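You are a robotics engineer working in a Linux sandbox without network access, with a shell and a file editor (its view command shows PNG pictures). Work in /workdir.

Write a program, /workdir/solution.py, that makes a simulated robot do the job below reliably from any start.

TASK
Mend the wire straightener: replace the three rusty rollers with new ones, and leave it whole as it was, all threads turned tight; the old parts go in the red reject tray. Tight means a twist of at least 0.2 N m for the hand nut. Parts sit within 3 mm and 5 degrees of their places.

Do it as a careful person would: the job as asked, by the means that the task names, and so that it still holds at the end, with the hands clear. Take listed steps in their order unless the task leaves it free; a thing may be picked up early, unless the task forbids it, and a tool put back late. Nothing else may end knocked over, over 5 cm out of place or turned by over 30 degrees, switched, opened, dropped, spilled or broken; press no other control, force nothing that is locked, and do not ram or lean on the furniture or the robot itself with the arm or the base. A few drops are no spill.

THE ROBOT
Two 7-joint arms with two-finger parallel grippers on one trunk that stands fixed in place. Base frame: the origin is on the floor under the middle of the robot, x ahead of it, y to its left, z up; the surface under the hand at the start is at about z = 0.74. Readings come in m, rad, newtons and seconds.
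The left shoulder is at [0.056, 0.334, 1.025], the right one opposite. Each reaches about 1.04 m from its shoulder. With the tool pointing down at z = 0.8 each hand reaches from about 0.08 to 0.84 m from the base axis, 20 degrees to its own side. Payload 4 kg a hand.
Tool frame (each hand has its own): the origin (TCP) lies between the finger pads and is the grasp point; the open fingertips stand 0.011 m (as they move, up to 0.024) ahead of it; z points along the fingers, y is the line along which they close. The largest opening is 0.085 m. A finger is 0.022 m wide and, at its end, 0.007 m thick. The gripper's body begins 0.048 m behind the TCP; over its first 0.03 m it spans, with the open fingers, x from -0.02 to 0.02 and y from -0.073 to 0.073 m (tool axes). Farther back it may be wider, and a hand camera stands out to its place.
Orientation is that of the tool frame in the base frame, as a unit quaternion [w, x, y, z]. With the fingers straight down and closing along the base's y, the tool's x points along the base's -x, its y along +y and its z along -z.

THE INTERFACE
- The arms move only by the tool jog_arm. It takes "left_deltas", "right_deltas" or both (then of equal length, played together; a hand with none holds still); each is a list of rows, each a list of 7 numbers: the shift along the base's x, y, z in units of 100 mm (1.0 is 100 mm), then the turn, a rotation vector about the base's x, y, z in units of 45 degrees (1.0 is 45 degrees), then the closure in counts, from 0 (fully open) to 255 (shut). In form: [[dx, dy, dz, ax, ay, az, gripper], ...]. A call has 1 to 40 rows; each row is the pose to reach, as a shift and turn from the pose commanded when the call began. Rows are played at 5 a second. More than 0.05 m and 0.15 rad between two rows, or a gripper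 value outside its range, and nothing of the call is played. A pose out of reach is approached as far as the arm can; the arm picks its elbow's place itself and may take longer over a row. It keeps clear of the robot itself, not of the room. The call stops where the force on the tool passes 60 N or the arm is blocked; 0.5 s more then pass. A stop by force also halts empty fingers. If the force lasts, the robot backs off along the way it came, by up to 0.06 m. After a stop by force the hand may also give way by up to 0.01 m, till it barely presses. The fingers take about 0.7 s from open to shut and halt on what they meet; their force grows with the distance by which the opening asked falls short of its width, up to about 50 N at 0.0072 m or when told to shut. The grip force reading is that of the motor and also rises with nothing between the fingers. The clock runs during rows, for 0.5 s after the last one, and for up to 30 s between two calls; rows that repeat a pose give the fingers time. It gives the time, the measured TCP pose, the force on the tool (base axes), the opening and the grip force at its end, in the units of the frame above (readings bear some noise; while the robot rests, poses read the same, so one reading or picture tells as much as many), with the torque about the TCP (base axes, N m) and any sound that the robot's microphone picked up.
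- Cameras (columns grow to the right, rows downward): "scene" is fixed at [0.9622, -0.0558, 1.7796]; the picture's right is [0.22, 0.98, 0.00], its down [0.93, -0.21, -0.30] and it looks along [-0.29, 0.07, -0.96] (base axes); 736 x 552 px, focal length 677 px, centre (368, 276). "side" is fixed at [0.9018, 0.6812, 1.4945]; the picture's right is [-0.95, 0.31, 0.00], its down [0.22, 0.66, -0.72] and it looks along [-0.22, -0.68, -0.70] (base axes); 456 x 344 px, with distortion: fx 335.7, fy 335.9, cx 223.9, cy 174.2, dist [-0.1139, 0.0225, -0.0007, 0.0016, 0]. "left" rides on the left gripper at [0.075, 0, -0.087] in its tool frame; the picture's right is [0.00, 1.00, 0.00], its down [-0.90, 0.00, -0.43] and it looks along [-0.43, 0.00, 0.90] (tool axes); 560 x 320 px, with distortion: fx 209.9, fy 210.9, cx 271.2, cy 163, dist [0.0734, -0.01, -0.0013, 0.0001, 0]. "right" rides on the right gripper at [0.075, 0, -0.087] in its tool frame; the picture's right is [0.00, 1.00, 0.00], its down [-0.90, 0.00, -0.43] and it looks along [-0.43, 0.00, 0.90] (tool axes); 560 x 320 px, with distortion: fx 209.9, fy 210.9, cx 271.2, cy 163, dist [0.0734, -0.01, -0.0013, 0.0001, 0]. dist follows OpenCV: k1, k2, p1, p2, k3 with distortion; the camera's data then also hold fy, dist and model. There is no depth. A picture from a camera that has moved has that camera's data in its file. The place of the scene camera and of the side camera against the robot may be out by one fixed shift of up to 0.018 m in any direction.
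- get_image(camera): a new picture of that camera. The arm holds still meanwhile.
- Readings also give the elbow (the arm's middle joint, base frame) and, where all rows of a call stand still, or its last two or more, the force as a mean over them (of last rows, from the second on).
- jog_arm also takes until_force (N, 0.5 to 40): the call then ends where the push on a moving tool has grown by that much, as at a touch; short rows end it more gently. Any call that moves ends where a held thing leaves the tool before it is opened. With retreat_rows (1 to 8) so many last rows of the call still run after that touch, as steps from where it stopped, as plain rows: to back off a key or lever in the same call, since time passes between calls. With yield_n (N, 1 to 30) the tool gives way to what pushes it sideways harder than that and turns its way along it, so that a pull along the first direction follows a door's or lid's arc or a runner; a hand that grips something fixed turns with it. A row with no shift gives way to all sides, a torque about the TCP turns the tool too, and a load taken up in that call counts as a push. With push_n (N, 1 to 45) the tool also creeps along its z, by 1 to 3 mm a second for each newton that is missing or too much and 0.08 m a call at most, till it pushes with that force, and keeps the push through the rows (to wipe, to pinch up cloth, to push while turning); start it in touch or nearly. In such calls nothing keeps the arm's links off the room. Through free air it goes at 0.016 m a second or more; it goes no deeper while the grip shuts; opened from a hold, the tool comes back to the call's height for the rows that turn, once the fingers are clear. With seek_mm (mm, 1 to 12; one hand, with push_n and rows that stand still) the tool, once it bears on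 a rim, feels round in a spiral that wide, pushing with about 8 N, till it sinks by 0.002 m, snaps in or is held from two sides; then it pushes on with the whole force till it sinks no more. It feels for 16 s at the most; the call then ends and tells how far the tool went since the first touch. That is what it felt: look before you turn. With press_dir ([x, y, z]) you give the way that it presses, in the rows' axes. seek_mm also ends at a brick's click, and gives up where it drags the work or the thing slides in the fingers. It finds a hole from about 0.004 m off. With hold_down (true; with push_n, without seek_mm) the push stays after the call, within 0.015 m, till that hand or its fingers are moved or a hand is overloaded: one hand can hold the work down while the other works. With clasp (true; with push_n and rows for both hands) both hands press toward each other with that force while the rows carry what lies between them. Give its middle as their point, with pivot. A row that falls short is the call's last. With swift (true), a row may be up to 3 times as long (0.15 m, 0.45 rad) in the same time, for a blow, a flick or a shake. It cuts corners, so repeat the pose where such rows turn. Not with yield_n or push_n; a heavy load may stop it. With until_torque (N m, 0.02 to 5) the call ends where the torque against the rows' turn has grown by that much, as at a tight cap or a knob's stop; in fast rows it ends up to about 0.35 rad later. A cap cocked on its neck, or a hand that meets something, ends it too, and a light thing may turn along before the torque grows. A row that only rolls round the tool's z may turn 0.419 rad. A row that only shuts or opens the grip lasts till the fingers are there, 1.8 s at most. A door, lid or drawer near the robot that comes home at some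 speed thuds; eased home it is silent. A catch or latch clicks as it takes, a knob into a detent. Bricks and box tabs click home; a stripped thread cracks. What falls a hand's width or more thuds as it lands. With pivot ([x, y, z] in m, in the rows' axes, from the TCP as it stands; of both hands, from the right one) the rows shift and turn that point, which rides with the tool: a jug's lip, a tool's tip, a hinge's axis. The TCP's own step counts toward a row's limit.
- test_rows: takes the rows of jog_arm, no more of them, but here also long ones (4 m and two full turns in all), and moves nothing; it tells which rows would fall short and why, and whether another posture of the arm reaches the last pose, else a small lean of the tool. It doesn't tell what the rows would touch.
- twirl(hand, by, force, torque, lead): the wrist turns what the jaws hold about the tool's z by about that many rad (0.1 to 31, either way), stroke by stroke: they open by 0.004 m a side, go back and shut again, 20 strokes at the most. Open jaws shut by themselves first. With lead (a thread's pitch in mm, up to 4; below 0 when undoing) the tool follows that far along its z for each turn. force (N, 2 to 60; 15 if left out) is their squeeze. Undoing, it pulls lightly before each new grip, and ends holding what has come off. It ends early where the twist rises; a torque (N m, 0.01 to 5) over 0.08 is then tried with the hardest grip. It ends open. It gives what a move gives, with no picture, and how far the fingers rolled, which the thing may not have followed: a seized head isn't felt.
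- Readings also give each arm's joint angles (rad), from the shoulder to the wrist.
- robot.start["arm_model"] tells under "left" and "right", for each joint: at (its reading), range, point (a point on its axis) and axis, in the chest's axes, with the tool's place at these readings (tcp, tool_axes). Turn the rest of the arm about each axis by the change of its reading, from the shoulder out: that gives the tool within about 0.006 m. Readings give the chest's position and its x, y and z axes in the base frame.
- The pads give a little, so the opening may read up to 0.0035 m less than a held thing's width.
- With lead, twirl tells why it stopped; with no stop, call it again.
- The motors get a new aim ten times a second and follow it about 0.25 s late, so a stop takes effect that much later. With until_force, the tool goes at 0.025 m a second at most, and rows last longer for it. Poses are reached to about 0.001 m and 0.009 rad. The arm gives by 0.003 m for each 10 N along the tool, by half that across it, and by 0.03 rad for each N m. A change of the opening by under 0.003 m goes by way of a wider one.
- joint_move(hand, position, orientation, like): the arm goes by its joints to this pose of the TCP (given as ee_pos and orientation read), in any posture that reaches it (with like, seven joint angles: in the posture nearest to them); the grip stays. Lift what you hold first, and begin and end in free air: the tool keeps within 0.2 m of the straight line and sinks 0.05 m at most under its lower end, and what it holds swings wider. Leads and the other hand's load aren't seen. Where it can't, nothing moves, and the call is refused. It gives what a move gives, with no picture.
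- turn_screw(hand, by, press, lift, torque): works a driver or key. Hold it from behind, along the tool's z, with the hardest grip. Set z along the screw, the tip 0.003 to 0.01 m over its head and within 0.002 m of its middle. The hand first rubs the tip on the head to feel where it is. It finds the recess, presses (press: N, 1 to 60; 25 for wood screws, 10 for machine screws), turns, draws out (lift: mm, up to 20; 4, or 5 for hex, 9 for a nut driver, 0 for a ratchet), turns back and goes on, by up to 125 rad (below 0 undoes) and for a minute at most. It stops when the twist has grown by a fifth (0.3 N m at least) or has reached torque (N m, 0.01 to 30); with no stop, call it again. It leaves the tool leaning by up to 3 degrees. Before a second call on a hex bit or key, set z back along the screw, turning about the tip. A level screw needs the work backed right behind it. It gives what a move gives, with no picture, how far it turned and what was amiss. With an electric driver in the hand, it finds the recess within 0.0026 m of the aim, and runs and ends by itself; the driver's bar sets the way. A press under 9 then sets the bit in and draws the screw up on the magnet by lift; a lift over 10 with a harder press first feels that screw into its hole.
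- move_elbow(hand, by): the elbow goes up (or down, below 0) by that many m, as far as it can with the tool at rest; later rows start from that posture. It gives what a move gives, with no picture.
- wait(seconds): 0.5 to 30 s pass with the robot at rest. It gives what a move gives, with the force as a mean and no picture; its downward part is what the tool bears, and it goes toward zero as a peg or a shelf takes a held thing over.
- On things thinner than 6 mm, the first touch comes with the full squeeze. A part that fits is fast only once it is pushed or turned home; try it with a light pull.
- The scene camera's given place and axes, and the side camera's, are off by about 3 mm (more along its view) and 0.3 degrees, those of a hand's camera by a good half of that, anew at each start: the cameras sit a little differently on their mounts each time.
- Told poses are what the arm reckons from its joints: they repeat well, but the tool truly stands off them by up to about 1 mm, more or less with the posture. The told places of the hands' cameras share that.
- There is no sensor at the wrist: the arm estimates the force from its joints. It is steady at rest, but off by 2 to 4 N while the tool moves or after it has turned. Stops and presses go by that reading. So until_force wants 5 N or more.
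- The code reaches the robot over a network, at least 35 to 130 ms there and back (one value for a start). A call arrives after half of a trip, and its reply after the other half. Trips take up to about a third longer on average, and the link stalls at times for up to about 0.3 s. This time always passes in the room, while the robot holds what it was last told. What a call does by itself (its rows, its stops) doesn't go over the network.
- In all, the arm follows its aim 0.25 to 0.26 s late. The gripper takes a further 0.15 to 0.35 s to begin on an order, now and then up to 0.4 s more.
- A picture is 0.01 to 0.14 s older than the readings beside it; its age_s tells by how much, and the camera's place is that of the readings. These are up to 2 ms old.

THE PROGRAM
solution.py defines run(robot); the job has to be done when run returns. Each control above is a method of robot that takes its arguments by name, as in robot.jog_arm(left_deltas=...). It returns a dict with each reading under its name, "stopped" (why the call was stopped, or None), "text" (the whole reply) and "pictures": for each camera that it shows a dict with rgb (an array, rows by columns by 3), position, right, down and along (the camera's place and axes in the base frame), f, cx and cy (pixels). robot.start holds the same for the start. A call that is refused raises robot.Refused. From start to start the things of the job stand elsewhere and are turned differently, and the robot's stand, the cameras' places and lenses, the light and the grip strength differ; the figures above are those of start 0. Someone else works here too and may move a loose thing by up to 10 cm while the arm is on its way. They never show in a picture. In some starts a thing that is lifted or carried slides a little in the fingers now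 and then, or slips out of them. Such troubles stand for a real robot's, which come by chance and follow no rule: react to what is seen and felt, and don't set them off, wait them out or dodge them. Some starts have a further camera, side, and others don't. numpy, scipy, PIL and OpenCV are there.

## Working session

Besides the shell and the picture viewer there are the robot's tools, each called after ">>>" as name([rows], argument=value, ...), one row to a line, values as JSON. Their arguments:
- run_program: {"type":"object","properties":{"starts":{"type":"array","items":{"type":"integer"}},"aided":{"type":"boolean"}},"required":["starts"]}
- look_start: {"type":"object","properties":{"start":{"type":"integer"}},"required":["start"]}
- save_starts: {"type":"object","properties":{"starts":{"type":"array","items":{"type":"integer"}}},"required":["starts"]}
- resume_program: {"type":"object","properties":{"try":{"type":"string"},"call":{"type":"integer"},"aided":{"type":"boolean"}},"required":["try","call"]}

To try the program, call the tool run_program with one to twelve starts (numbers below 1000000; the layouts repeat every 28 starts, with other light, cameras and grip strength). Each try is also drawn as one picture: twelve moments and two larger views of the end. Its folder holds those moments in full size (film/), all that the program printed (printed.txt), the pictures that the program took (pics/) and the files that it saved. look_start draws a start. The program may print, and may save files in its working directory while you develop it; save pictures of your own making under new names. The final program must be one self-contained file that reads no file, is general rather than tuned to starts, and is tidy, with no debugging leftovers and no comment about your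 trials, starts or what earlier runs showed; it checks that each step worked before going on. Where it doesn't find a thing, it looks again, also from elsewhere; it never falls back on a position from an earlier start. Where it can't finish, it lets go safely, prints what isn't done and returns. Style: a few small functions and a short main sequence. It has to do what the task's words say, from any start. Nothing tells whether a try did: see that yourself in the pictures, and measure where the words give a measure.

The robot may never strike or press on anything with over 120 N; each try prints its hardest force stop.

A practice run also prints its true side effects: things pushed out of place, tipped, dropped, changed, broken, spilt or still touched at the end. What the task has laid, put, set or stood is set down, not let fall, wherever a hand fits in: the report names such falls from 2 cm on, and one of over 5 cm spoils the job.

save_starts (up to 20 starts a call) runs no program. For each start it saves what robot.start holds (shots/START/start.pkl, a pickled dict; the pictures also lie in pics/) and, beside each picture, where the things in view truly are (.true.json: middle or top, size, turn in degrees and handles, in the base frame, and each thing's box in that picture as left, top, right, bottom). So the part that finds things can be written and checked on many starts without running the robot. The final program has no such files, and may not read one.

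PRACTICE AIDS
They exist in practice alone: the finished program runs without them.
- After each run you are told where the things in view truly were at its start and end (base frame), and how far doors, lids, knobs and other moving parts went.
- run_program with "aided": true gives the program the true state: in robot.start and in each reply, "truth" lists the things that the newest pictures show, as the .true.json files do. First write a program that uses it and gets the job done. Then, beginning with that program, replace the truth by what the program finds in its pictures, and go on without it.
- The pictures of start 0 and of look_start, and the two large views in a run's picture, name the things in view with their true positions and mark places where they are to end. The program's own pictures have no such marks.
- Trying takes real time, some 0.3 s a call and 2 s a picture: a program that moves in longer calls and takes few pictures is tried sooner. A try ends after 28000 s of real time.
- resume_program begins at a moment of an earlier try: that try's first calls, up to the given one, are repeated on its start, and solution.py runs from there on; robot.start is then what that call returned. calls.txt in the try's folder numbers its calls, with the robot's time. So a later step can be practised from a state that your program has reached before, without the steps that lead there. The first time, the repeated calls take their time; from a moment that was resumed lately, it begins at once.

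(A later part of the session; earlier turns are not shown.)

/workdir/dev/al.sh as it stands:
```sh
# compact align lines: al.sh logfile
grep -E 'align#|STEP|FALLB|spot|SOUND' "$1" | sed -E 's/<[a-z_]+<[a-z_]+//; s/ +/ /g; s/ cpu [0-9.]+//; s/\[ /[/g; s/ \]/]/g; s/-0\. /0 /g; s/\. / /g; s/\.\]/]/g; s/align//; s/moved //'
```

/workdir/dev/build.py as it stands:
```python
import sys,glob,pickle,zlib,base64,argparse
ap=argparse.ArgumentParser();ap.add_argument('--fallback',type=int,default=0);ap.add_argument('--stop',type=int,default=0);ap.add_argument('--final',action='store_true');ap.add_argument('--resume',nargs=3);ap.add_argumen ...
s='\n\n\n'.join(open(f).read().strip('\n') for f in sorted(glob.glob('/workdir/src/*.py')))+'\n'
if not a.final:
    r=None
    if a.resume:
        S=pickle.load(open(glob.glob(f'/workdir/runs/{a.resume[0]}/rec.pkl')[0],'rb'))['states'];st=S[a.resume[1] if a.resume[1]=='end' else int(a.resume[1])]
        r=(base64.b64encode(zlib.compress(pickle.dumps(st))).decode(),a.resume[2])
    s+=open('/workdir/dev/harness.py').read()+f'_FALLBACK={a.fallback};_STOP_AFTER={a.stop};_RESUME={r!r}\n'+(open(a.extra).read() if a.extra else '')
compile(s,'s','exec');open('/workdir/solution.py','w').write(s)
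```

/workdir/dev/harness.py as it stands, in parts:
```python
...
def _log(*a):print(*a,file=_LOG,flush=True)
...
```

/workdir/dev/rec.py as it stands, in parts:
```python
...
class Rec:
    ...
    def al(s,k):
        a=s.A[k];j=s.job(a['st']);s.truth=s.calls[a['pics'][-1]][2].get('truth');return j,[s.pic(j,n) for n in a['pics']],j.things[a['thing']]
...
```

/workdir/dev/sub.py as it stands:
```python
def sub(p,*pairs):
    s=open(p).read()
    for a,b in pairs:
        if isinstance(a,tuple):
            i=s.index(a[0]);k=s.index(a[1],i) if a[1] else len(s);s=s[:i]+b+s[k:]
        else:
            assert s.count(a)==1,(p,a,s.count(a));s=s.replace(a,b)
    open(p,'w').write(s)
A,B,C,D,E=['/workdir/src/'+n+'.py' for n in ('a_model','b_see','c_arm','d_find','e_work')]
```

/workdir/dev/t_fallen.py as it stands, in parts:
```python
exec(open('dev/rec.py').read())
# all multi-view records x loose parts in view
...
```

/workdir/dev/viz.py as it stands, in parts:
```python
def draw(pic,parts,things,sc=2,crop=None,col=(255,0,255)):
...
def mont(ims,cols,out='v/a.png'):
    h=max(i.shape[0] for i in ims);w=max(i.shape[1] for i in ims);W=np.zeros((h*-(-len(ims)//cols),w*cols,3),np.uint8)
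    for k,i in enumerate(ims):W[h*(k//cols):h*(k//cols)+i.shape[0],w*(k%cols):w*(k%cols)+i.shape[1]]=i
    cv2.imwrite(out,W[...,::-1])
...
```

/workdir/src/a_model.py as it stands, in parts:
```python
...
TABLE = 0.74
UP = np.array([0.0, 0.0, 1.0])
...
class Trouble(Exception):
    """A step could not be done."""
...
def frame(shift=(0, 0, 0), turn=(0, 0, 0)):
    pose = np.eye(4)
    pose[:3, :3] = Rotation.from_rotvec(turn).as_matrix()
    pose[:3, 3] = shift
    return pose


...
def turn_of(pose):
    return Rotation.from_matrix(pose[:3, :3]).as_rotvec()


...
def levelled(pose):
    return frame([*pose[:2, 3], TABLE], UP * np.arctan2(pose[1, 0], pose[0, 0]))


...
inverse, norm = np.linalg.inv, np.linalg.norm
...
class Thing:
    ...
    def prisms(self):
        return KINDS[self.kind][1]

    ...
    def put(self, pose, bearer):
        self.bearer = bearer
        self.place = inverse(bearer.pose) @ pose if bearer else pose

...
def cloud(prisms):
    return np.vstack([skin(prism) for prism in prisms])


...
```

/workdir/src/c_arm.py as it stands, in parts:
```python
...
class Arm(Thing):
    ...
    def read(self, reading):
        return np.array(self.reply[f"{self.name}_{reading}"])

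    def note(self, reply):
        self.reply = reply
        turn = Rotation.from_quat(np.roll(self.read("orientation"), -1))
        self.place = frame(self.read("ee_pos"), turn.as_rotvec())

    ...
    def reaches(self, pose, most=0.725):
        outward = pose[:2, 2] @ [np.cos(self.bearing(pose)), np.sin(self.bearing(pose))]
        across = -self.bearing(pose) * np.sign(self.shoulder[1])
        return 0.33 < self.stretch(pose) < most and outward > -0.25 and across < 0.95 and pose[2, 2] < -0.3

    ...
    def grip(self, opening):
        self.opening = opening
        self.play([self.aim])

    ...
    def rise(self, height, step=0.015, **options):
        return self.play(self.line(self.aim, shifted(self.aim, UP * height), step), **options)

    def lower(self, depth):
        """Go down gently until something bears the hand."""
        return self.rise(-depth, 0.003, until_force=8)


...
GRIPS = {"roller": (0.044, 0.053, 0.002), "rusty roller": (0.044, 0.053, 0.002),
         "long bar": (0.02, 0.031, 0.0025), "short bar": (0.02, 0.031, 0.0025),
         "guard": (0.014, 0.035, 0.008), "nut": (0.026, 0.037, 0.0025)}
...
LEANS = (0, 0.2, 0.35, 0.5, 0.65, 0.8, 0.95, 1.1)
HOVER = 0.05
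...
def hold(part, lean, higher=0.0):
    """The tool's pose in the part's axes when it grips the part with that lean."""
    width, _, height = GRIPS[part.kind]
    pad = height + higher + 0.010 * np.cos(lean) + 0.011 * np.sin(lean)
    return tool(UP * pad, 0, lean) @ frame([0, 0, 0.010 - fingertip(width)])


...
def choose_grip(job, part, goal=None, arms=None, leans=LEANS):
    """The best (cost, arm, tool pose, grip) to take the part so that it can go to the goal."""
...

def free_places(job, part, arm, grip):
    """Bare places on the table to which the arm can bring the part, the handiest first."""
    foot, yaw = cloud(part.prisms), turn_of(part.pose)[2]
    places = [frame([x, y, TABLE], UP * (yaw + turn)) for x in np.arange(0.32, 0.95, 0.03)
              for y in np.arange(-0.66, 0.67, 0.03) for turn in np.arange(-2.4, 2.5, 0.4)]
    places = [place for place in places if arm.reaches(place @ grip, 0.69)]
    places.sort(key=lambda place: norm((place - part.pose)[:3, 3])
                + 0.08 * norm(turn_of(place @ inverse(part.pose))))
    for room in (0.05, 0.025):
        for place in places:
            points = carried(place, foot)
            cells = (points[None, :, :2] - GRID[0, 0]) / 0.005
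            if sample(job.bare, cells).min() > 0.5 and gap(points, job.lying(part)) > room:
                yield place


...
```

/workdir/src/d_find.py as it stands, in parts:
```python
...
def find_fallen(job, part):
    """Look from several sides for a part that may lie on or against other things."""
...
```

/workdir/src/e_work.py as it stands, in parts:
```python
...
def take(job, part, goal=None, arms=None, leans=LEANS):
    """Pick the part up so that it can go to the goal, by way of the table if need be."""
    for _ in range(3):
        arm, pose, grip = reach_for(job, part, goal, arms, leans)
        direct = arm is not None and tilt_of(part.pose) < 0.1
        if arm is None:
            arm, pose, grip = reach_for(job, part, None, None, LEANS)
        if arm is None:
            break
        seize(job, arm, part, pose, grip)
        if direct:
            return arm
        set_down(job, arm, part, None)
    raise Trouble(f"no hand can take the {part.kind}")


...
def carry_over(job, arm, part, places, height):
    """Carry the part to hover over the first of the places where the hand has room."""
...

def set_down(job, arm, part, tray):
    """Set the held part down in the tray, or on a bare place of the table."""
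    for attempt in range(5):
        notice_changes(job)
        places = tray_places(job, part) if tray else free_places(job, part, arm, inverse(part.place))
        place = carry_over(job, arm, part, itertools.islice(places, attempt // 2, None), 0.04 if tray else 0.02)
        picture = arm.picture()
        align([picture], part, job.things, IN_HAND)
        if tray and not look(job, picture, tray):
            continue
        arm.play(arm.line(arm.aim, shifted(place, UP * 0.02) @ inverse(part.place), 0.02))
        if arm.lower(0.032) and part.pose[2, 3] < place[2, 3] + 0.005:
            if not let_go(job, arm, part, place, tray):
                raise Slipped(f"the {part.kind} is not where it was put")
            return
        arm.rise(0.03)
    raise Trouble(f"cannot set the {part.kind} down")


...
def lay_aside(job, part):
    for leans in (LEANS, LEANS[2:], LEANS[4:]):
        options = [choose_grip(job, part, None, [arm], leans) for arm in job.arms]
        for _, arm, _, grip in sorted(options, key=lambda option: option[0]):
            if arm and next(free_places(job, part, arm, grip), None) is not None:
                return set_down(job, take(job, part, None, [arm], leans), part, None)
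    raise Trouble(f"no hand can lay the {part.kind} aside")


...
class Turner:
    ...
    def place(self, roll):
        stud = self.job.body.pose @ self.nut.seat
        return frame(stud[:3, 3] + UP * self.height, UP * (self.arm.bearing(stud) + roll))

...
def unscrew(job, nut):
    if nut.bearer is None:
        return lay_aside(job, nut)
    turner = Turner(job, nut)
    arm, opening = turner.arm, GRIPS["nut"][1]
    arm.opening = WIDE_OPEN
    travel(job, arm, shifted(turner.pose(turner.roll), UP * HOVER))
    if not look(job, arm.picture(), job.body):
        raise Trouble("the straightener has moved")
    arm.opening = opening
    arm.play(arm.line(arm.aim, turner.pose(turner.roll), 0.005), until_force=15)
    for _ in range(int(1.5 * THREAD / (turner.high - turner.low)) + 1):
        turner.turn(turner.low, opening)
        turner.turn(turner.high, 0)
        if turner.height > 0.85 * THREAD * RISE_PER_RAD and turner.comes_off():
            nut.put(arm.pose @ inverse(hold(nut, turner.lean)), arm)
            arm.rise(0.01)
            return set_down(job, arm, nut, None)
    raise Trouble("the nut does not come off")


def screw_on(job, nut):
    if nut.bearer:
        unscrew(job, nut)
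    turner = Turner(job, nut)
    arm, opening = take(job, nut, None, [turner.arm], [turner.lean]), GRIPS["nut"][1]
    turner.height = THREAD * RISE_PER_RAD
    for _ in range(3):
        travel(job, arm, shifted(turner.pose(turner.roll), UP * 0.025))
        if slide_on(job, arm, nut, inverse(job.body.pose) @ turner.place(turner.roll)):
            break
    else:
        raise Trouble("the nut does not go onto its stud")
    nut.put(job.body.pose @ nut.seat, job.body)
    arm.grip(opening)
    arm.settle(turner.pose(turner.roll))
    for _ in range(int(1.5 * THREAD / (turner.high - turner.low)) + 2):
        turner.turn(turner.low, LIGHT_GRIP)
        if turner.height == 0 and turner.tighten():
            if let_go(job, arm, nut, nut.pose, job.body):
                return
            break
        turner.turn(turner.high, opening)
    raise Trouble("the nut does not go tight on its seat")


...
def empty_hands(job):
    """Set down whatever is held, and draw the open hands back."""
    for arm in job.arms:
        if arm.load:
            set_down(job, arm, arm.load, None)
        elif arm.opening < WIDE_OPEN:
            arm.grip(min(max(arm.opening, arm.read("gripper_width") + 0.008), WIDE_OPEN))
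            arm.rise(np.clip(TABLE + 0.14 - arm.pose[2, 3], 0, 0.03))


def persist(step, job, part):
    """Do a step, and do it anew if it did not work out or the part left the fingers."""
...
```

```bash
cd /workdir && bash dev/al.sh runs/010_start14/log.txt; grep -E 'lay_flat|seize' runs/010_start14/log.txt | head -14 | cut -c1-190
```

```text
 #0 find_fallen<<module><<module> short bar q0.30 [-0.7 -0.4 -0.9] [5 -2.7 -1.7] err [-0.2 2.2 1.6 -2.3 16.4 90]
 #1 find_fallen<<module><<module> short bar q0.62 [-1.4 -3.2 -1.2] [6.2 0 0.6] err [1.1 -4.7 2.9 -0.4 89 90]
 #2 find_fallen<<module><<module> short bar q0.59 [-0.2 1.3 -0.4] [-2.2 0.1 -0.7] err [0 1.2 8 1 79.1 90]
 #3 find_fallen<<module><<module> short bar q0.47 [-0.7 -1.2 -3.7] [-6 0.1 0.3] err [-0.7 -12.5 -7.7 -0.5 2.8 90]
 #4 find_fallen<<module><<module> short bar q0.71 [-0.5 0.5 0.2] [-0.2 -0.2 -0] err [1.2 -4.9 1.3 -0.1 89.2 90]
 #5 find_fallen<<module><<module> short bar q0.61 [-0.8 -2.4 0.7] [-3.1 0.4 -0.2] err [-3.2 -9.7 -1.3 0.1 67.3 90]
== STEP lay_aside short bar 14 call 161
 #6 find_fallen<lay_flat<<module> short bar q0.90 [-0.1 0.1 -0.9] [0.2 -0.4 -0.2] err [0.5 0.8 0.1 0 0.6 0]
 #7 find_fallen<lay_flat<<module> short bar q0.63 [1 0.8 0.1] [-0.6 -0.1 -0.5] err [4.2 0.1 11.7 0.3 83.2 0]
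 #8 find_fallen<lay_flat<<module> short bar q0.90 [-0.2 -0.8 -2] [-3.1 1.4 -0.1] err [0.4 0.8 0.1 0 1.6 0]
 #9 look short bar q0.93 [0.1 0.3 -0.2] [0 0 0] err [0.2 0.9 -0.2 0 0 0]
 #10 set_down<lay_aside<<module> short bar q0.90 [0.3 -0.3 -0.1] [0 0.3 -0.1] err [0.2 0.2 0.4 -0.1 0.2 0]
 #11 let_go short bar q0.95 [-0.2 -1.5 -0] [0 0 -0] err [0.5 0 0 -0.1 0 0]
== STEP stand on edge roller
 #12 look roller q0.93 [-1 -2 -0.6] [0 0 0] err [-1.5 -0.1 -0.6 0 0 0]
 #13 set_down<take<<module> roller q0.86 [-0.4 0.2 -0.6] [0 0.3 0] err [-0.9 0.5 -1.2 0 0.3 0]
 #14 let_go roller q0.93 [0.5 -0.4 -0.6] [0 0 0] err [-0.5 0.6 -0.6 0 0 0]
 #15 look roller q0.92 [0 0 -0.6] [0 0 0] err [-0.5 0.6 -0.6 0 0 0]
 #16 set_down<take<<module> roller q0.86 [-0.3 0.3 -0.1] [0 0.2 0] err [-1.7 0.1 -0.5 0 0.2 0]
 #17 let_go roller q0.92 [0.1 -0.3 -0.7] [0 0 0] err [-1 0.7 -0.7 0 0 0]
 #18 look roller q0.92 [0 0 -0.7] [0 0 0] err [-1 0.7 -0.7 0 0 0]
 #19 set_down<take<<module> roller q0.87 [-0.4 0.2 -0.5] [0 0.3 0] err [-1 0.5 -0.7 0 0.3 0]
 #20 let_go roller q0.91 [0.8 -0.6 -0.7] [0 0 0] err [-1.3 0.3 -0.7 0 0 0]
162 t406 r849 L travel<seize<lay_flat n6  [611.3 108.6 813.2] w21.6 F [-1.2 -1.1 -0.2] Tz 0.01 
163 t408 r852 L seize<lay_flat<<module> n7 {'until_force': 15} [611.8 109.1 778.4] w21.6 F [ 0.3 -1.4 -0.1] Tz 0.05 
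164 t410 r854 L grip<seize<lay_flat n1  [611.8 109.  778.6] w12.1 F [ 0.1 -0.9 -0.1] Tz 0.04 
165 t411 r857 L rise<seize<lay_flat n4  [612.  108.7 813.9] w12.1 F [-0.5  1.  -4.6] Tz -0.05 
166 t416 r867 L travel<carry_over<lay_flat n11  [630.6 447.2 792.4] w12.1 F [-0.1 -0.2 -3. ] Tz 0.19 
167 t418 r873 L rise<lower<lay_flat n11 {'until_force': 8} [631.3 447.4 773. ] w12.1 F [-0.6 -0.4 -0.4] Tz -0.03 STOP stopped in row 10 (left hand): the force on the tool changed by as much 
168 t419 r875 L grip<lay_flat<<module> n1  [630.7 448.3 772.6] w20.7 F [-1.7 -0.3 -0.1] Tz 0.10 
169 t422 r879 L lay_flat<<module><<module> n10  [611.2 445.7 794.9] w20.7 F [ 1.8 -0.1 -0.7] Tz 0.01 
170 t424 r881 L rise<lay_flat<<module> n4  [610.4 446.5 844.8] w20.7 F [ 1.   1.  -0.9] Tz -0.13 
172 t427 r886 S find_fallen<lay_flat<<module> PIC
174 t430 r892 L photograph<find_fallen<lay_flat PIC
176 t434 r898 L photograph<find_fallen<lay_flat PIC
178 t438 r904 L photograph<find_fallen<lay_flat PIC
    align#6 find_fallen<lay_flat<<module> short bar q0.90 moved [-0.1  0.1 -0.9] [ 0.2 -0.4 -0.2] err [ 0.5  0.8  0.1 -0.   0.6  0. ] cpu 0.2
```

```bash
cd /workdir && cat /tmp/mockall.txt | cut -c1-200; cat > /tmp/e.py <<'E'
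exec(open('dev/sub.py').read())
sub(C,(('def free_places','    for room in (0.05'),'''def free_places(job, part, arm, grip, near=None):
    """Bare places on the table to which the arm can bring the part, the nearest to a pose first."""
    near = levelled(part.pose if near is None else near)
    foot, yaw = cloud(part.prisms), turn_of(near)[2]
    places = [frame([x, y, TABLE], UP * (yaw + turn)) for x in np.arange(0.32, 0.95, 0.03)
              for y in np.arange(-0.66, 0.67, 0.03) for turn in np.arange(-2.8, 3.3, 0.4)]
    places = [place for place in places if arm.reaches(place @ grip, 0.69)]
    places.sort(key=lambda place: norm((place - near)[:3, 3]) + 0.08 * norm(turn_of(place @ inverse(near))))
'''))
sub(E,('''        set_down(job, arm, part, None)
    raise Trouble(f"no hand can take''','''        set_down(job, arm, part, near=goal)
    raise Trouble(f"no hand can take'''),
('def set_down(job, arm, part, tray):','def set_down(job, arm, part, tray=None, near=None):'),
('free_places(job, part, arm, inverse(part.place))','free_places(job, part, arm, inverse(part.place), near)'),
('[arm], leans), part, None)','[arm], leans), part)'),('set_down(job, arm, nut, None)','set_down(job, arm, nut)'),('set_down(job, arm, arm.load, None)','set_down(job, arm, arm.load)'),
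('''    arm, opening = take(job, nut, None, [turner.arm], [turner.lean]), GRIPS["nut"][1]
''','''    arm, opening = turner.arm, GRIPS["nut"][1]
    take(job, nut, turner.place(turner.roll), [arm], [turner.lean])
'''))
E
python3 /tmp/e.py; cat > /tmp/code.py <<'E'
for a in job.arms: a.note(job.robot.start); a.aim=a.pose
for part in (T[18],T[16],T[17]):
    _log('== STEP stand on edge',part.kind)
    for pl in itertools.islice(free_places(job,part,job.arms[part is not T[17]],hold(part,0)),0,4000,7):
        goal=pl@frame(UP*part.prisms[0][5])@frame(turn=[0,np.pi/2,0])@frame(-part.middle)
        if choose_grip(job,part,goal,None,LEANS[5:7])[1]:break
    else:continue
    arm=take(job,part,goal);carry_over(job,arm,part,[goal],.02);arm.lower(.032);part.put(part.pose,None);arm.grip(GRIPS[part.kind][1]);arm.rise(HOVER)
    find_fallen(job,part);persist(lambda j,p:0,job,part)
E
python3 dev/build.py --resume 010_start14 end "$(cat /tmp/code.py)"; tail -3 runs/010_start14/calls.txt; head -3 runs/010_start14/calls.txt
```

```text
0 OK sim 884 grip 391 calls 429 pics 62 cpu 78 Nr0.7/2.0 Nl0.0/5.6 gu lo sh:l0.2 ru ru ru:l0.4 ro:l0.4 ro:r0.2 ro:r0.5 lo sh gu Nr0.7/2.0 nu:r0.6 Nl0.0/5.6 nu
2 OK sim 863 grip 377 calls 399 pics 64 cpu 78 Nr0.3/2.6 Nl0.0/5.6 gu lo sh:l0.2 ru ru ru:l0.2 ro:r0.2 ro ro:l0.5 lo sh gu Nr0.3/2.6 nu:r0.4 Nl0.0/5.6 nu
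4 OK sim 727 grip 309 calls 350 pics 67 cpu 72 Nl0.0/5.6 Nr0.0/5.6 gu lo sh ru ru ru:r0.2 ro ro:l0.3 ro:l0.4 lo sh gu Nl0.0/5.6 nu Nr0.0/5.6 nu
6 OK sim 724 grip 315 calls 337 pics 62 cpu 76 Nr0.0/5.6 Nl0.0/5.6 gu lo sh ru ru ru ro ro ro:r0.4 lo sh gu Nr0.0/5.6 nu Nl0.0/5.6 nu
8 OK sim 724 grip 312 calls 337 pics 62 cpu 82 Nr0.0/5.6 Nl0.0/5.6 gu lo sh ru ru ru:l0.4 ro ro:r0.4 ro:r0.3 lo sh gu Nr0.0/5.6 nu Nl0.0/5.6 nu
10 OK sim 728 grip 314 calls 337 pics 62 cpu 62 Nr0.0/5.6 Nl0.0/5.6 gu lo sh ru ru:l0.2 ru:r0.3 ro ro ro:r0.3 lo sh gu Nr0.0/5.6 nu Nl0.0/5.6 nu
12 OK sim 757 grip 327 calls 350 pics 67 cpu 87 Nr0.0/5.6 Nl0.0/5.6 gu lo sh ru ru ru:l0.2 ro ro ro:r0.3 lo sh gu Nr0.0/5.6 nu Nl0.0/5.6 nu
14 OK sim 754 grip 320 calls 352 pics 67 cpu 76 Nr0.0/5.6 Nl0.0/5.6 gu lo sh ru ru ru ro ro ro:r0.5 lo sh gu Nr0.0/5.6 nu Nl0.0/5.6 nu
16 OK sim 758 grip 325 calls 350 pics 67 cpu 85 Nr0.0/5.6 Nl0.0/5.6 gu lo sh ru ru ru:r0.2 ro ro:r0.2 ro:r0.5 lo sh gu Nr0.0/5.6 nu Nl0.0/5.6 nu
18 OK sim 728 grip 315 calls 337 pics 62 cpu 70 Nr0.0/5.6 Nl0.0/5.6 gu:r0.2 lo sh:r0.2 ru ru:l0.2 ru:r0.4 ro ro ro:r0.3 lo sh:r0.2 gu Nr0.0/5.6 nu Nl0.0/5.6 nu
20 OK sim 706 grip 306 calls 337 pics 62 cpu 61 Nl0.0/5.6 Nr0.0/5.6 gu lo:l0.2 sh ru:r0.2 ru:r0.4 ru:r0.5 ro ro:l0.2 ro:l0.9 lo:l0.2 sh gu Nl0.0/5.6 nu Nr0.0/5.6 nu
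22 OK sim 717 grip 312 calls 337 pics 62 cpu 81 Nr0.0/5.6 Nl0.0/5.6 gu lo sh ru ru ru:l0.2 ro ro ro:r0.2 lo sh gu Nr0.0/5.6 nu Nl0.0/5.6 nu
24 OK sim 739 grip 316 calls 339 pics 64 cpu 92 Nr0.0/5.6 Nl0.0/5.6 gu lo sh ru ru ru ro ro ro:r0.3 lo sh gu Nr0.0/5.6 nu Nl0.0/5.6 nu
26 OK sim 737 grip 312 calls 339 pics 64 cpu 74 Nr0.0/5.6 Nl0.0/5.6 gu:r0.2 lo sh:r0.4 ru ru:l0.3 ru:r0.7 ro ro ro:r0.5 lo sh:r0.4 gu Nr0.0/5.6 nu Nl0.0/5.6 nu
1 OK sim 758 grip 325 calls 352 pics 67 cpu 93 Nr0.0/5.6 Nl0.0/5.6 gu lo sh ru ru ru:l0.2 ro ro ro:r0.2 lo sh gu Nr0.0/5.6 nu Nl0.0/5.6 nu
3 OK sim 720 grip 314 calls 337 pics 62 cpu 82 Nr0.0/5.6 Nl0.0/5.6 gu lo sh ru ru:l0.2 ru ro ro ro:r0.2 lo sh gu Nr0.0/5.6 nu Nl0.0/5.6 nu
5 OK sim 835 grip 371 calls 381 pics 62 cpu 77 Nr0.0/5.6 Nl0.2/3.0 gu lo sh ru ru ru ro ro ro:r0.5 lo sh gu Nr0.0/5.6 nu Nl0.2/3.0 nu:l0.2
7 OK sim 729 grip 311 calls 341 pics 62 cpu 78 Nr0.0/5.6 Nl0.0/5.6 gu lo sh ru ru ru ro ro ro lo sh gu Nr0.0/5.6 nu Nl0.0/5.6 nu
9 OK sim 855 grip 380 calls 412 pics 62 cpu 67 Nr0.5/2.2 Nr0.0/5.6 gu lo sh ru ru:r0.2 ru:l0.3 ro ro ro lo sh gu Nr0.5/2.2 nu:r0.5 Nr0.0/5.6 nu
11 OK sim 724 grip 316 calls 337 pics 62 cpu 70 Nr0.0/5.6 Nl0.0/5.6 gu lo sh ru ru ru:l0.2 ro ro ro:l0.5 lo sh gu Nr0.0/5.6 nu Nl0.0/5.6 nu
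13 OK sim 724 grip 316 calls 337 pics 62 cpu 81 Nr0.0/5.6 Nl0.0/5.6 gu lo sh ru ru ru ro ro ro lo sh gu Nr0.0/5.6 nu Nl0.0/5.6 nu
15 OK sim 703 grip 305 calls 337 pics 62 cpu 63 Nl0.0/5.6 Nr0.0/5.6 gu:r0.2 lo:r0.4 sh ru ru:r0.2 ru:r0.2 ro:l0.3 ro:l0.4 ro:l0.5 lo:r0.2 sh gu Nl0.0/5.6 nu Nr0.0/5.6 nu
17 OK sim 734 grip 315 calls 339 pics 64 cpu 78 Nr0.0/5.6 Nl0.0/5.6 gu lo sh ru ru ru ro ro ro lo sh gu Nr0.0/5.6 nu Nl0.0/5.6 nu
19 OK sim 877 grip 381 calls 409 pics 62 cpu 70 Nr0.7/2.4 Nl0.0/5.6 gu lo sh:l0.2 ru ru:r0.2 ru:l0.3 ro:r0.2 ro ro:r0.3 lo sh:l0.2 gu Nr0.7/2.4 nu:r0.6 Nl0.0/5.6 nu
21 OK sim 754 grip 322 calls 350 pics 67 cpu 77 Nr0.0/5.6 Nl0.0/5.6 gu lo sh ru ru:l0.2 ru:r0.2 ro ro ro:r0.5 lo sh gu Nr0.0/5.6 nu Nl0.0/5.6 nu
23 OK sim 746 grip 314 calls 341 pics 64 cpu 77 Nr0.0/5.6 Nl0.0/5.6 gu lo sh ru ru ru ro:r0.2 ro ro:r0.5 lo sh gu Nr0.0/5.6 nu Nl0.0/5.6 nu
25 OK sim 725 grip 313 calls 337 pics 62 cpu 88 Nr0.0/5.6 Nl0.0/5.6 gu lo sh ru ru ru ro ro ro:l0.5 lo sh gu Nr0.0/5.6 nu Nl0.0/5.6 nu
27 OK sim 722 grip 308 calls 339 pics 64 cpu 80 Nl0.0/5.6 Nr0.0/5.6 gu lo sh ru ru:r0.2 ru:r0.2 ro ro ro:l0.2 lo sh gu Nl0.0/5.6 nu Nr0.0/5.6 nu
248 527.8 s jog_arm
249 529.1 s jog_arm
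250 529.2 s get_image
1 1.3 s jog_arm
2 2.0 s jog_arm
3 5.9 s joint_move
```

>>> resume_program(try="010_start14", call=250, aided=true)

```text
start 14: the program ran to its end; ended at 967 s after 207 calls; force stops 0; side effects: none; picture: runs/011_start14/film.png
truly, at the start (base frame, m): straightener body middle [0.535, -0.028, 0.775], turned 97.0 degrees; grooved roller middle [0.527, -0.122, 0.773], turned 97.0 degrees; grooved roller middle [0.573, -0.408, 0.749], turned -67.0 degrees; grooved roller middle [0.708, -0.091, 0.749], turned -137.0 degrees; grooved roller middle [0.555, -0.025, 0.773], turned 97.0 degrees; grooved roller middle [0.511, 0.001, 0.773], turned 97.0 degrees; grooved roller middle [0.547, 0.036, 0.773], turned 97.0 degrees; grooved roller middle [0.885, -0.165, 0.758], turned -81.0 degrees; long keeper bar middle [0.515, -0.03, 0.788], turned 97.0 degrees; short keeper bar middle [0.555, -0.025, 0.788], turned 97.0 degrees; roller guard middle [0.535, -0.028, 0.809], turned 97.0 degrees; hand nut middle [0.553, -0.171, 0.808], turned 97.0 degrees; hand nut middle [0.516, 0.116, 0.808], turned 97.0 degrees; rusty roller middle [0.563, -0.086, 0.773], turned 97.0 degrees; rusty roller middle [0.519, -0.061, 0.773], turned 97.0 degrees; rusty roller middle [0.503, 0.062, 0.773], turned 97.0 degrees
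truly, at the end (base frame, m): straightener body middle [0.535, -0.028, 0.775], turned 97.0 degrees; grooved roller middle [0.527, -0.122, 0.773], turned 97.0 degrees; grooved roller middle [0.553, -0.431, 0.749], turned -41.0 degrees; grooved roller middle [0.708, -0.091, 0.749], turned -137.0 degrees; grooved roller middle [0.555, -0.025, 0.773], turned 97.0 degrees; grooved roller middle [0.511, 0.001, 0.773], turned 97.0 degrees; grooved roller middle [0.547, 0.036, 0.773], turned 97.0 degrees; grooved roller middle [0.885, -0.165, 0.758], turned -81.0 degrees; long keeper bar middle [0.471, -0.421, 0.746], turned 97.0 degrees; short keeper bar middle [0.599, 0.153, 0.765], turned 88.0 degrees; roller guard middle [0.439, 0.39, 0.754], turned 52.0 degrees; hand nut middle [0.563, -0.301, 0.752], turned -174.0 degrees; hand nut middle [0.662, 0.128, 0.748], turned 14.0 degrees; rusty roller middle [0.563, -0.086, 0.773], turned 97.0 degrees; rusty roller middle [0.519, -0.061, 0.773], turned 97.0 degrees; rusty roller middle [0.503, 0.062, 0.773], turned 97.0 degrees
^^^^^^^^^^^^^^^^^^^^^^^^^^^^^^^^^^^^^^^^^^^^^^^^^^^^^^^^
  File "solution.py", line 571, in play
    self.check_hold(some)
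    ~~~~~~~~~~~~~~~^^^^^^
  File "solution.py", line 581, in check_hold
    raise Slipped("a part slipped from the fingers")
<run_path>.Slipped: a part slipped from the fingers
```

```bash
cd /workdir; bash dev/al.sh runs/011_start14/log.txt | sed 's/<<module>//g' | cut -c1-130; grep STOP runs/011_start14/log.txt | cut -c1-200; tail -25 runs/011_start14/log.txt | cut -c1-170
```

```text
== STEP stand on edge roller
 #0 look roller q0.90 [0.3 0.4 -0.8] [0 0 0] err [-1 0.7 -0.8 0 0 0]
 #1 find_fallen roller q0.41 [-0.1 -0.6 0.9] [3.3 1 0] err [-6.4 -6.1 -7.6 0 15.4 90]
 #2 find_fallen roller q0.70 [-0.1 -0.7 -0.3] [0.8 -0.6 0] err [-0.7 0.9 0.4 0 89.2 90]
 #3 find_fallen roller q0.69 [1.4 0.8 1.5] [3.7 -4.6 -0] err [-0.6 0.8 0.4 0 89.3 90]
== STEP <lambda> roller 18 call 259
 #4 find_fallen<lay_flat roller q0.89 [-0.9 -1.6 -0.6] [-5.4 2.7 -0.1] err [-0.9 0.3 0.2 0 0.6 0]
 #5 find_fallen<lay_flat roller q0.86 [-0.7 -5.6 -3.7] [-16.6 1 0] err [-1.5 0.4 0.2 0 3.8 0]
 #6 find_fallen<lay_flat roller q0.88 [-0.1 -1 0.4] [-3.4 0.2 -0] err [-0.9 0.2 0.2 0 1.1 0]
 #7 spot short bar q0.32 [-3.8 -2.1 -0] [0 0 0.1] err [-3.4 22.6 -19 4.1 0 165]
 spot short bar True [595.6 175.6 740] err [-3.4 22.6 -19 4.1 0 165]
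 #8 spot nut q0.85 [-0.8 0.2 -0] [0 0 0] err [-1.3 0 0 0 0 0]
 spot nut True [660.7 128 740] err [-1.3 0 0 0 0 0]
== STEP stand on edge nut
 #9 look nut q0.89 [0.5 0.3 -0] [0 0 0] err [-0.2 0.8 0 0 0 0]
 #10 find_fallen nut q0.58 [-1.2 0.5 -2.3] [2.1 1.5 0] err [-0.7 -3.5 -4 0 7.1 90]
 #11 find_fallen nut q0.66 [-0.3 0.3 0.4] [-2.5 -1 0] err [-0.8 0.5 1.2 0 89.5 90]
 #12 find_fallen nut q0.61 [1.1 1 -0] [0.5 -1.1 0] err [4 122.1 55.1 0 54.4 90]
 #13 find_fallen nut q0.59 [0 0.5 -1.6] [2.9 3 0.1] err [-131.3 557.5 7 0 58.8 0]
 #14 find_fallen nut q0.48 [-1.8 -0.8 -0.2] [-2.7 -7.6 0.1] err [-210.5 562.7 11 0 89.2 0]
 #15 find_fallen nut q0.23 [-0.2 0.1 0.9] [-0.5 -2.7 0] err [-96.3 654.1 22.1 0 59.8 0]
== STEP <lambda> nut 16 call 302
== RETRY STEP Slipped('a part slipped from the fingers')
 #16 find_fallen nut q0.57 [0.1 -0.1 -1.6] [3.3 1.8 -0.3] err [-0.8 -3.1 -3.9 0 10.5 90]
 #17 find_fallen nut q0.65 [1.3 -0.6 -0.5] [1.2 -2.8 0] err [-0.9 0.5 0.4 0 89.3 90]
 #18 find_fallen nut q0.64 [-0.9 0 0.2] [-0.3 1.2 0] err [5.4 122.1 55.4 0 54.4 90]
 #19 find_fallen nut q0.58 [-0.8 0.9 -2.1] [-9.2 3 -0.3] err [-1.7 -3.3 -5.7 0 15.6 90]
 #20 find_fallen nut q0.60 [-0.2 1.2 -0.8] [3 0.6 0.1] err [-0.7 -0.4 2.3 0 40.5 90]
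 #21 find_fallen nut q0.58 [0.3 0.3 1] [5.2 -0.3 -0.1] err [-0.9 -0.5 2 0 40.4 90]
 #22 find_fallen nut q0.58 [-1.7 -0.4 3.5] [2.2 -0.7 -0] err [-214.7 566 4 0 83.4 0]
 #23 find_fallen nut q0.53 [0.2 -2.9 3.5] [1.2 1.9 -0] err [-131.6 565.8 4.2 0 83.9 0]
 #24 find_fallen nut q0.23 [-0.1 0.4 -0.8] [-5.3 1.2 -0] err [-131.2 643.6 48.1 0 48.1 0]
== RETRY STEP Slipped('a part slipped from the fingers')
 #25 find_fallen nut q0.58 [-0.1 0.8 -2.2] [2 -1.8 -0] err [-1.3 -3.1 -4 0 10.5 90]
 #26 find_fallen nut q0.63 [0.2 -0.1 0.8] [-3.5 -1.3 0] err [-0.9 0.6 1.2 0 88.9 90]
 #27 find_fallen nut q0.60 [0 -0.5 0.4] [0.4 -1.3 -0] err [6.4 121.5 56.6 0 54.4 90]
 #28 find_fallen nut q0.67 [-0.7 -1.5 -4.6] [-2.1 0.8 0] err [-0.6 -5.8 -3 0 41.2 90]
 #29 find_fallen nut q0.60 [-0.8 0.9 -1.3] [1.7 3.2 0.1] err [-0.7 0.3 3.3 0 39.6 90]
 #30 find_fallen nut q0.58 [-0.2 0 1] [-2.1 1.4 -0] err [-0.6 0 2.9 0 40.2 90]
 #31 find_fallen nut q0.62 [-1.2 0.1 -0.4] [-0.7 1 0] err [-217.4 562.3 4.1 0 83.8 0]
 #32 find_fallen nut q0.64 [1.2 -0.3 0.8] [-2.1 0.1 -0] err [-135.3 561 11 0 86.4 0]
 #33 find_fallen nut q0.67 [0.3 1.5 -0.3] [-0.8 0 -0] err [-224 561.6 9.9 0 83.5 0]
== RETRY STEP Slipped('a part slipped from the fingers')
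 #34 find_fallen nut q0.59 [1.1 -0.3 -3.1] [-1.2 -2.9 -0.1] err [-0.8 -2.9 -3.7 0 5.5 90]
 #35 find_fallen nut q0.63 [0.2 1.5 -0.6] [3.2 0 0] err [-1.2 0.7 1.3 0 89.4 90]
 #36 find_fallen nut q0.63 [-0.1 0.9 0.2] [0.9 0.3 -0] err [4.5 121.9 55.9 0 54.2 90]
 #37 find_fallen nut q0.56 [0.3 0.1 1.4] [-2.8 1.6 0.1] err [-0.7 0.7 3.2 0 35.6 90]
 #38 find_fallen nut q0.61 [-0.3 1 -1] [2.6 4.5 0.2] err [-0.6 0.2 3.8 0 41.2 90]
 #39 find_fallen nut q0.61 [-0.4 -0.2 0.9] [3.6 -0.2 -0.2] err [-0.6 0.1 3.6 0 40.6 90]
 #40 find_fallen nut q0.27 [-0.8 -1.4 -0] [4.1 -4.9 0.3] err [-92.1 660.7 3 0 23.5 0]
 #41 find_fallen nut q0.57 [0.5 -0.2 0.8] [0.4 2.4 0] err [-129.6 565.4 5.6 0 82.8 0]
 #42 find_fallen nut q0.24 [0.6 -1.3 1.1] [-0.1 0.1 -0] err [-134.1 642.6 50.5 0 52.7 0]
== RETRY STEP Slipped('a part slipped from the fingers')
 #43 find_fallen nut q0.55 [0.1 -0.1 -2.5] [-0.4 -1.7 0] err [-1.2 -2.9 -4.2 0 5.4 90]
 #44 find_fallen nut q0.63 [0.3 0.1 0.1] [-2.1 -1.1 0] err [-1.2 0.7 1.1 0 88.6 90]
 #45 find_fallen nut q0.72 [2.8 2.6 0.5] [0.6 -0.7 -0] err [4.6 124.1 52.7 0 54.4 90]
 #46 find_fallen nut q0.62 [0.6 0.2 -1.7] [0.7 0.6 -0.1] err [-0.5 -2.7 0.1 0 41.3 90]
 #47 find_fallen nut q0.61 [-0.3 0.8 1.6] [-3.2 -0.5 -0.1] err [-0.5 -1.7 1.4 0 40.4 90]
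 #48 find_fallen nut q0.46 [1 -0.1 -0.2] [-2.4 -4.7 0] err [-11.3 131.6 56.5 0 83.9 90]
 #49 find_fallen nut q0.58 [-0.8 -1.5 -0.1] [-0.7 1.9 -0.1] err [-217.1 558.6 5.6 0 62.1 0]
 #50 find_fallen nut q0.65 [0.8 1.3 0.5] [-1.1 -2.5 0] err [-132.1 562.3 6.5 0 85.4 0]
 #51 find_fallen nut q0.57 [-1 2.3 3.7] [3.3 -1.6 0] err [-100.3 570.7 13.1 0 59.6 0]
== RETRY STEP Slipped('a part slipped from the fingers')
 #52 find_fallen nut q0.60 [-0.6 -0.1 -2.7] [2.2 0.9 0.1] err [-1.1 -3.2 -3.9 0 7.4 90]
 #53 find_fallen nut q0.63 [-0.4 0.6 -0.3] [3.5 0.6 0] err [-0.9 0.4 1 0 89.6 90]
 #54 find_fallen nut q0.58 [-1.7 -0.4 0.4] [-1.7 1.4 0] err [5.9 122.5 55 0 53.2 90]
 #55 find_fallen nut q0.56 [0.4 0.6 -1.5] [0.8 -2.4 -0] err [0.2 -4.8 -2.9 0 22.3 90]
 #56 find_fallen nut q0.59 [-0.4 0.7 -0.4] [0.5 2.5 -0] err [-0.8 -1.2 1.6 0 39.6 90]
 #57 find_fallen nut q0.58 [-0.1 0.8 -1.3] [0.2 0.2 0] err [-0.7 -1.3 1.3 0 38.4 90]
 #58 find_fallen nut q0.54 [-1.3 2.1 3.3] [-3.4 1.2 0] err [-222.4 565.7 3.2 0 84.8 0]
 #59 find_fallen nut q0.56 [0.4 1.1 3.4] [-0.5 0.8 -0] err [-223.9 564.8 11.5 0 83.2 0]
 #60 find_fallen nut q0.60 [2 0.6 -0.2] [2.8 0.6 -0] err [-206.2 560.6 15.1 0 80.7 0]
 _log('== STEP',step.__name__,part.kind,job.things.index(part),'call',_H['n']);return _persist(step,job,part)
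249 t544 r244 R rise<lower<<module> n11 {'until_force': 8} [ 567.1 -405.5  769.8] w44.0 F [ 0.8 -0.3 -0.2] Tz 0.01 STOP stopped in row 10 (right hand): the force on the tool changed by as much as was 
265 t576 r299 R rise<lower<lay_flat n11 {'until_force': 8} [ 548.8 -443.8  784.2] w18.0 F [-0.5 -1.   0.5] Tz 0.08 STOP stopped in row 9 (right hand): the force on the tool changed by as much as was a
285 t623 r378 R rise<lower<<module> n11 {'until_force': 8} [ 562.5 -317.9  765.4] w26.9 F [-1.7 -0.1  1.3] Tz 0.15 STOP stopped in row 10 (right hand): the force on the tool changed by as much as was 
  File "solution.py", line 1391, in persist
    _log('== STEP',step.__name__,part.kind,job.things.index(part),'call',_H['n']);return _persist(step,job,part)
                                                                                         ~~~~~~~~^^^^^^^^^^^^^^^
  File "solution.py", line 1270, in persist
    raise failure
  File "solution.py", line 1265, in persist
    lay_flat(job, part)
    ~~~~~~~~^^^^^^^^^^^
  File "solution.py", line 1062, in lay_flat
    seize(job, arm, part, pose, grip)
    ~~~~~^^^^^^^^^^^^^^^^^^^^^^^^^^^^
  File "solution.py", line 990, in seize
    arm.rise(lift, 0.01)
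    ~~~~~~~~^^^^^^^^^^^^
  File "solution.py", line 594, in rise
    return self.play(self.line(self.aim, shifted(self.aim, UP * height), step), **options)
           ~~~~~~~~~^^^^^^^^^^^^^^^^^^^^^^^^^^^^^^^^^^^^^^^^^^^^^^^^^^^^^^^^^^^^^^^^^^^^^^
  File "solution.py", line 571, in play
    self.check_hold(some)
    ~~~~~~~~~~~~~~~^^^^^^
  File "solution.py", line 581, in check_hold
    raise Slipped("a part slipped from the fingers")
<run_path>.Slipped: a part slipped from the fingers

END real 783
```

View /workdir/runs/011_start14/film.png

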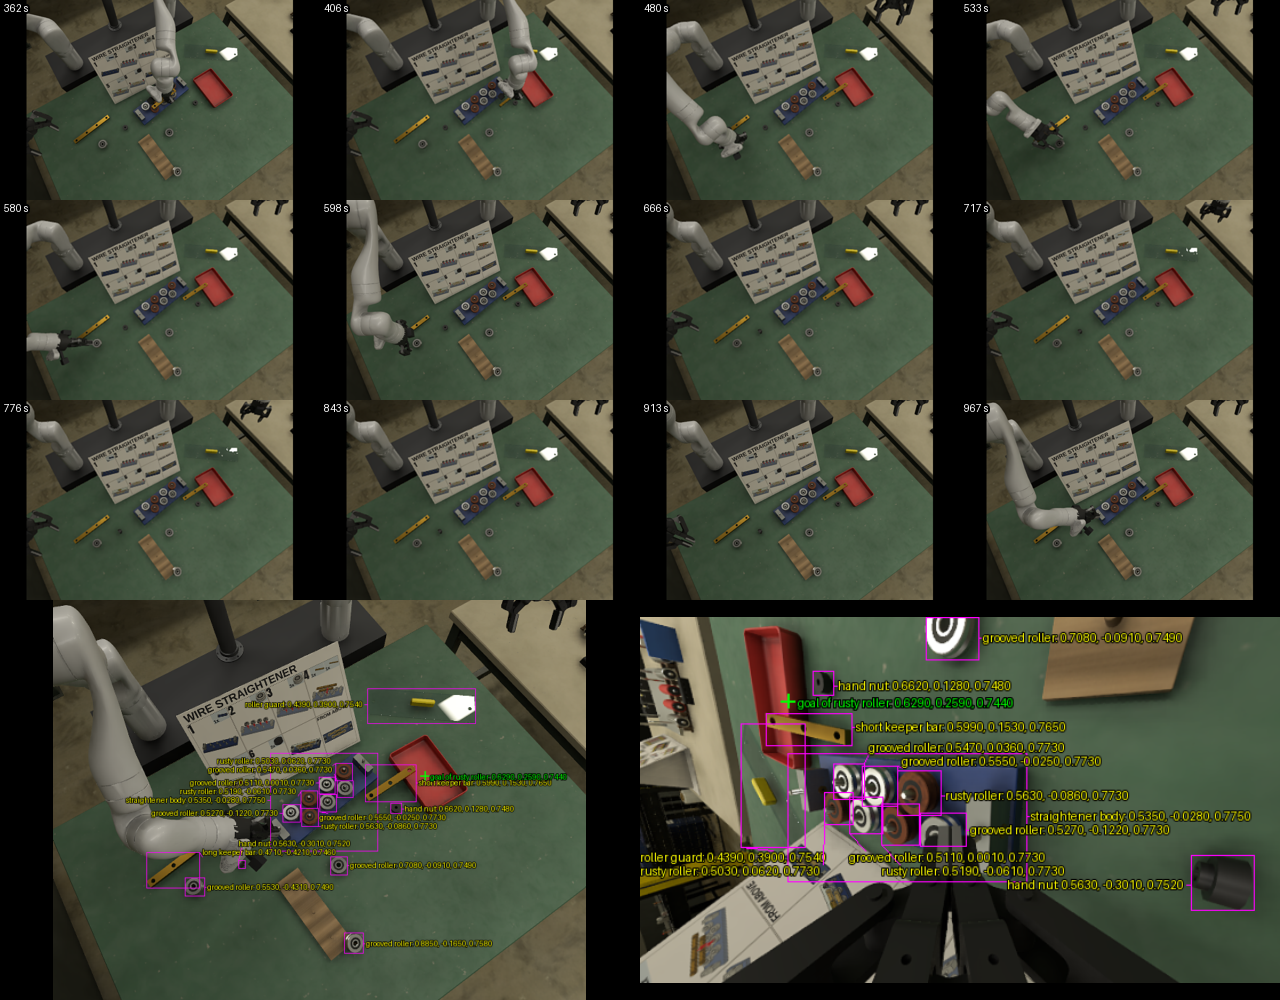

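```bash
cd /workdir && cat > /tmp/t.py <<'E'
exec(open('dev/rec.py').read())
R=Rec('011_start14');ims=[]
for k,kk in ((2,2),(11,11),(19,11),(12,12)):
    j,p,t=R.al(k);t.put(R.A[kk]['pose'],None)
    ims+=[draw(x,[t],j.things,6,(400,330)) for x in p]
mont(ims,3)
E
python3 /tmp/t.py; ls runs/011_start14/film | tail -4
```

```text
08_776s.png
09_843s.png
10_913s.png
11_967s.png
```

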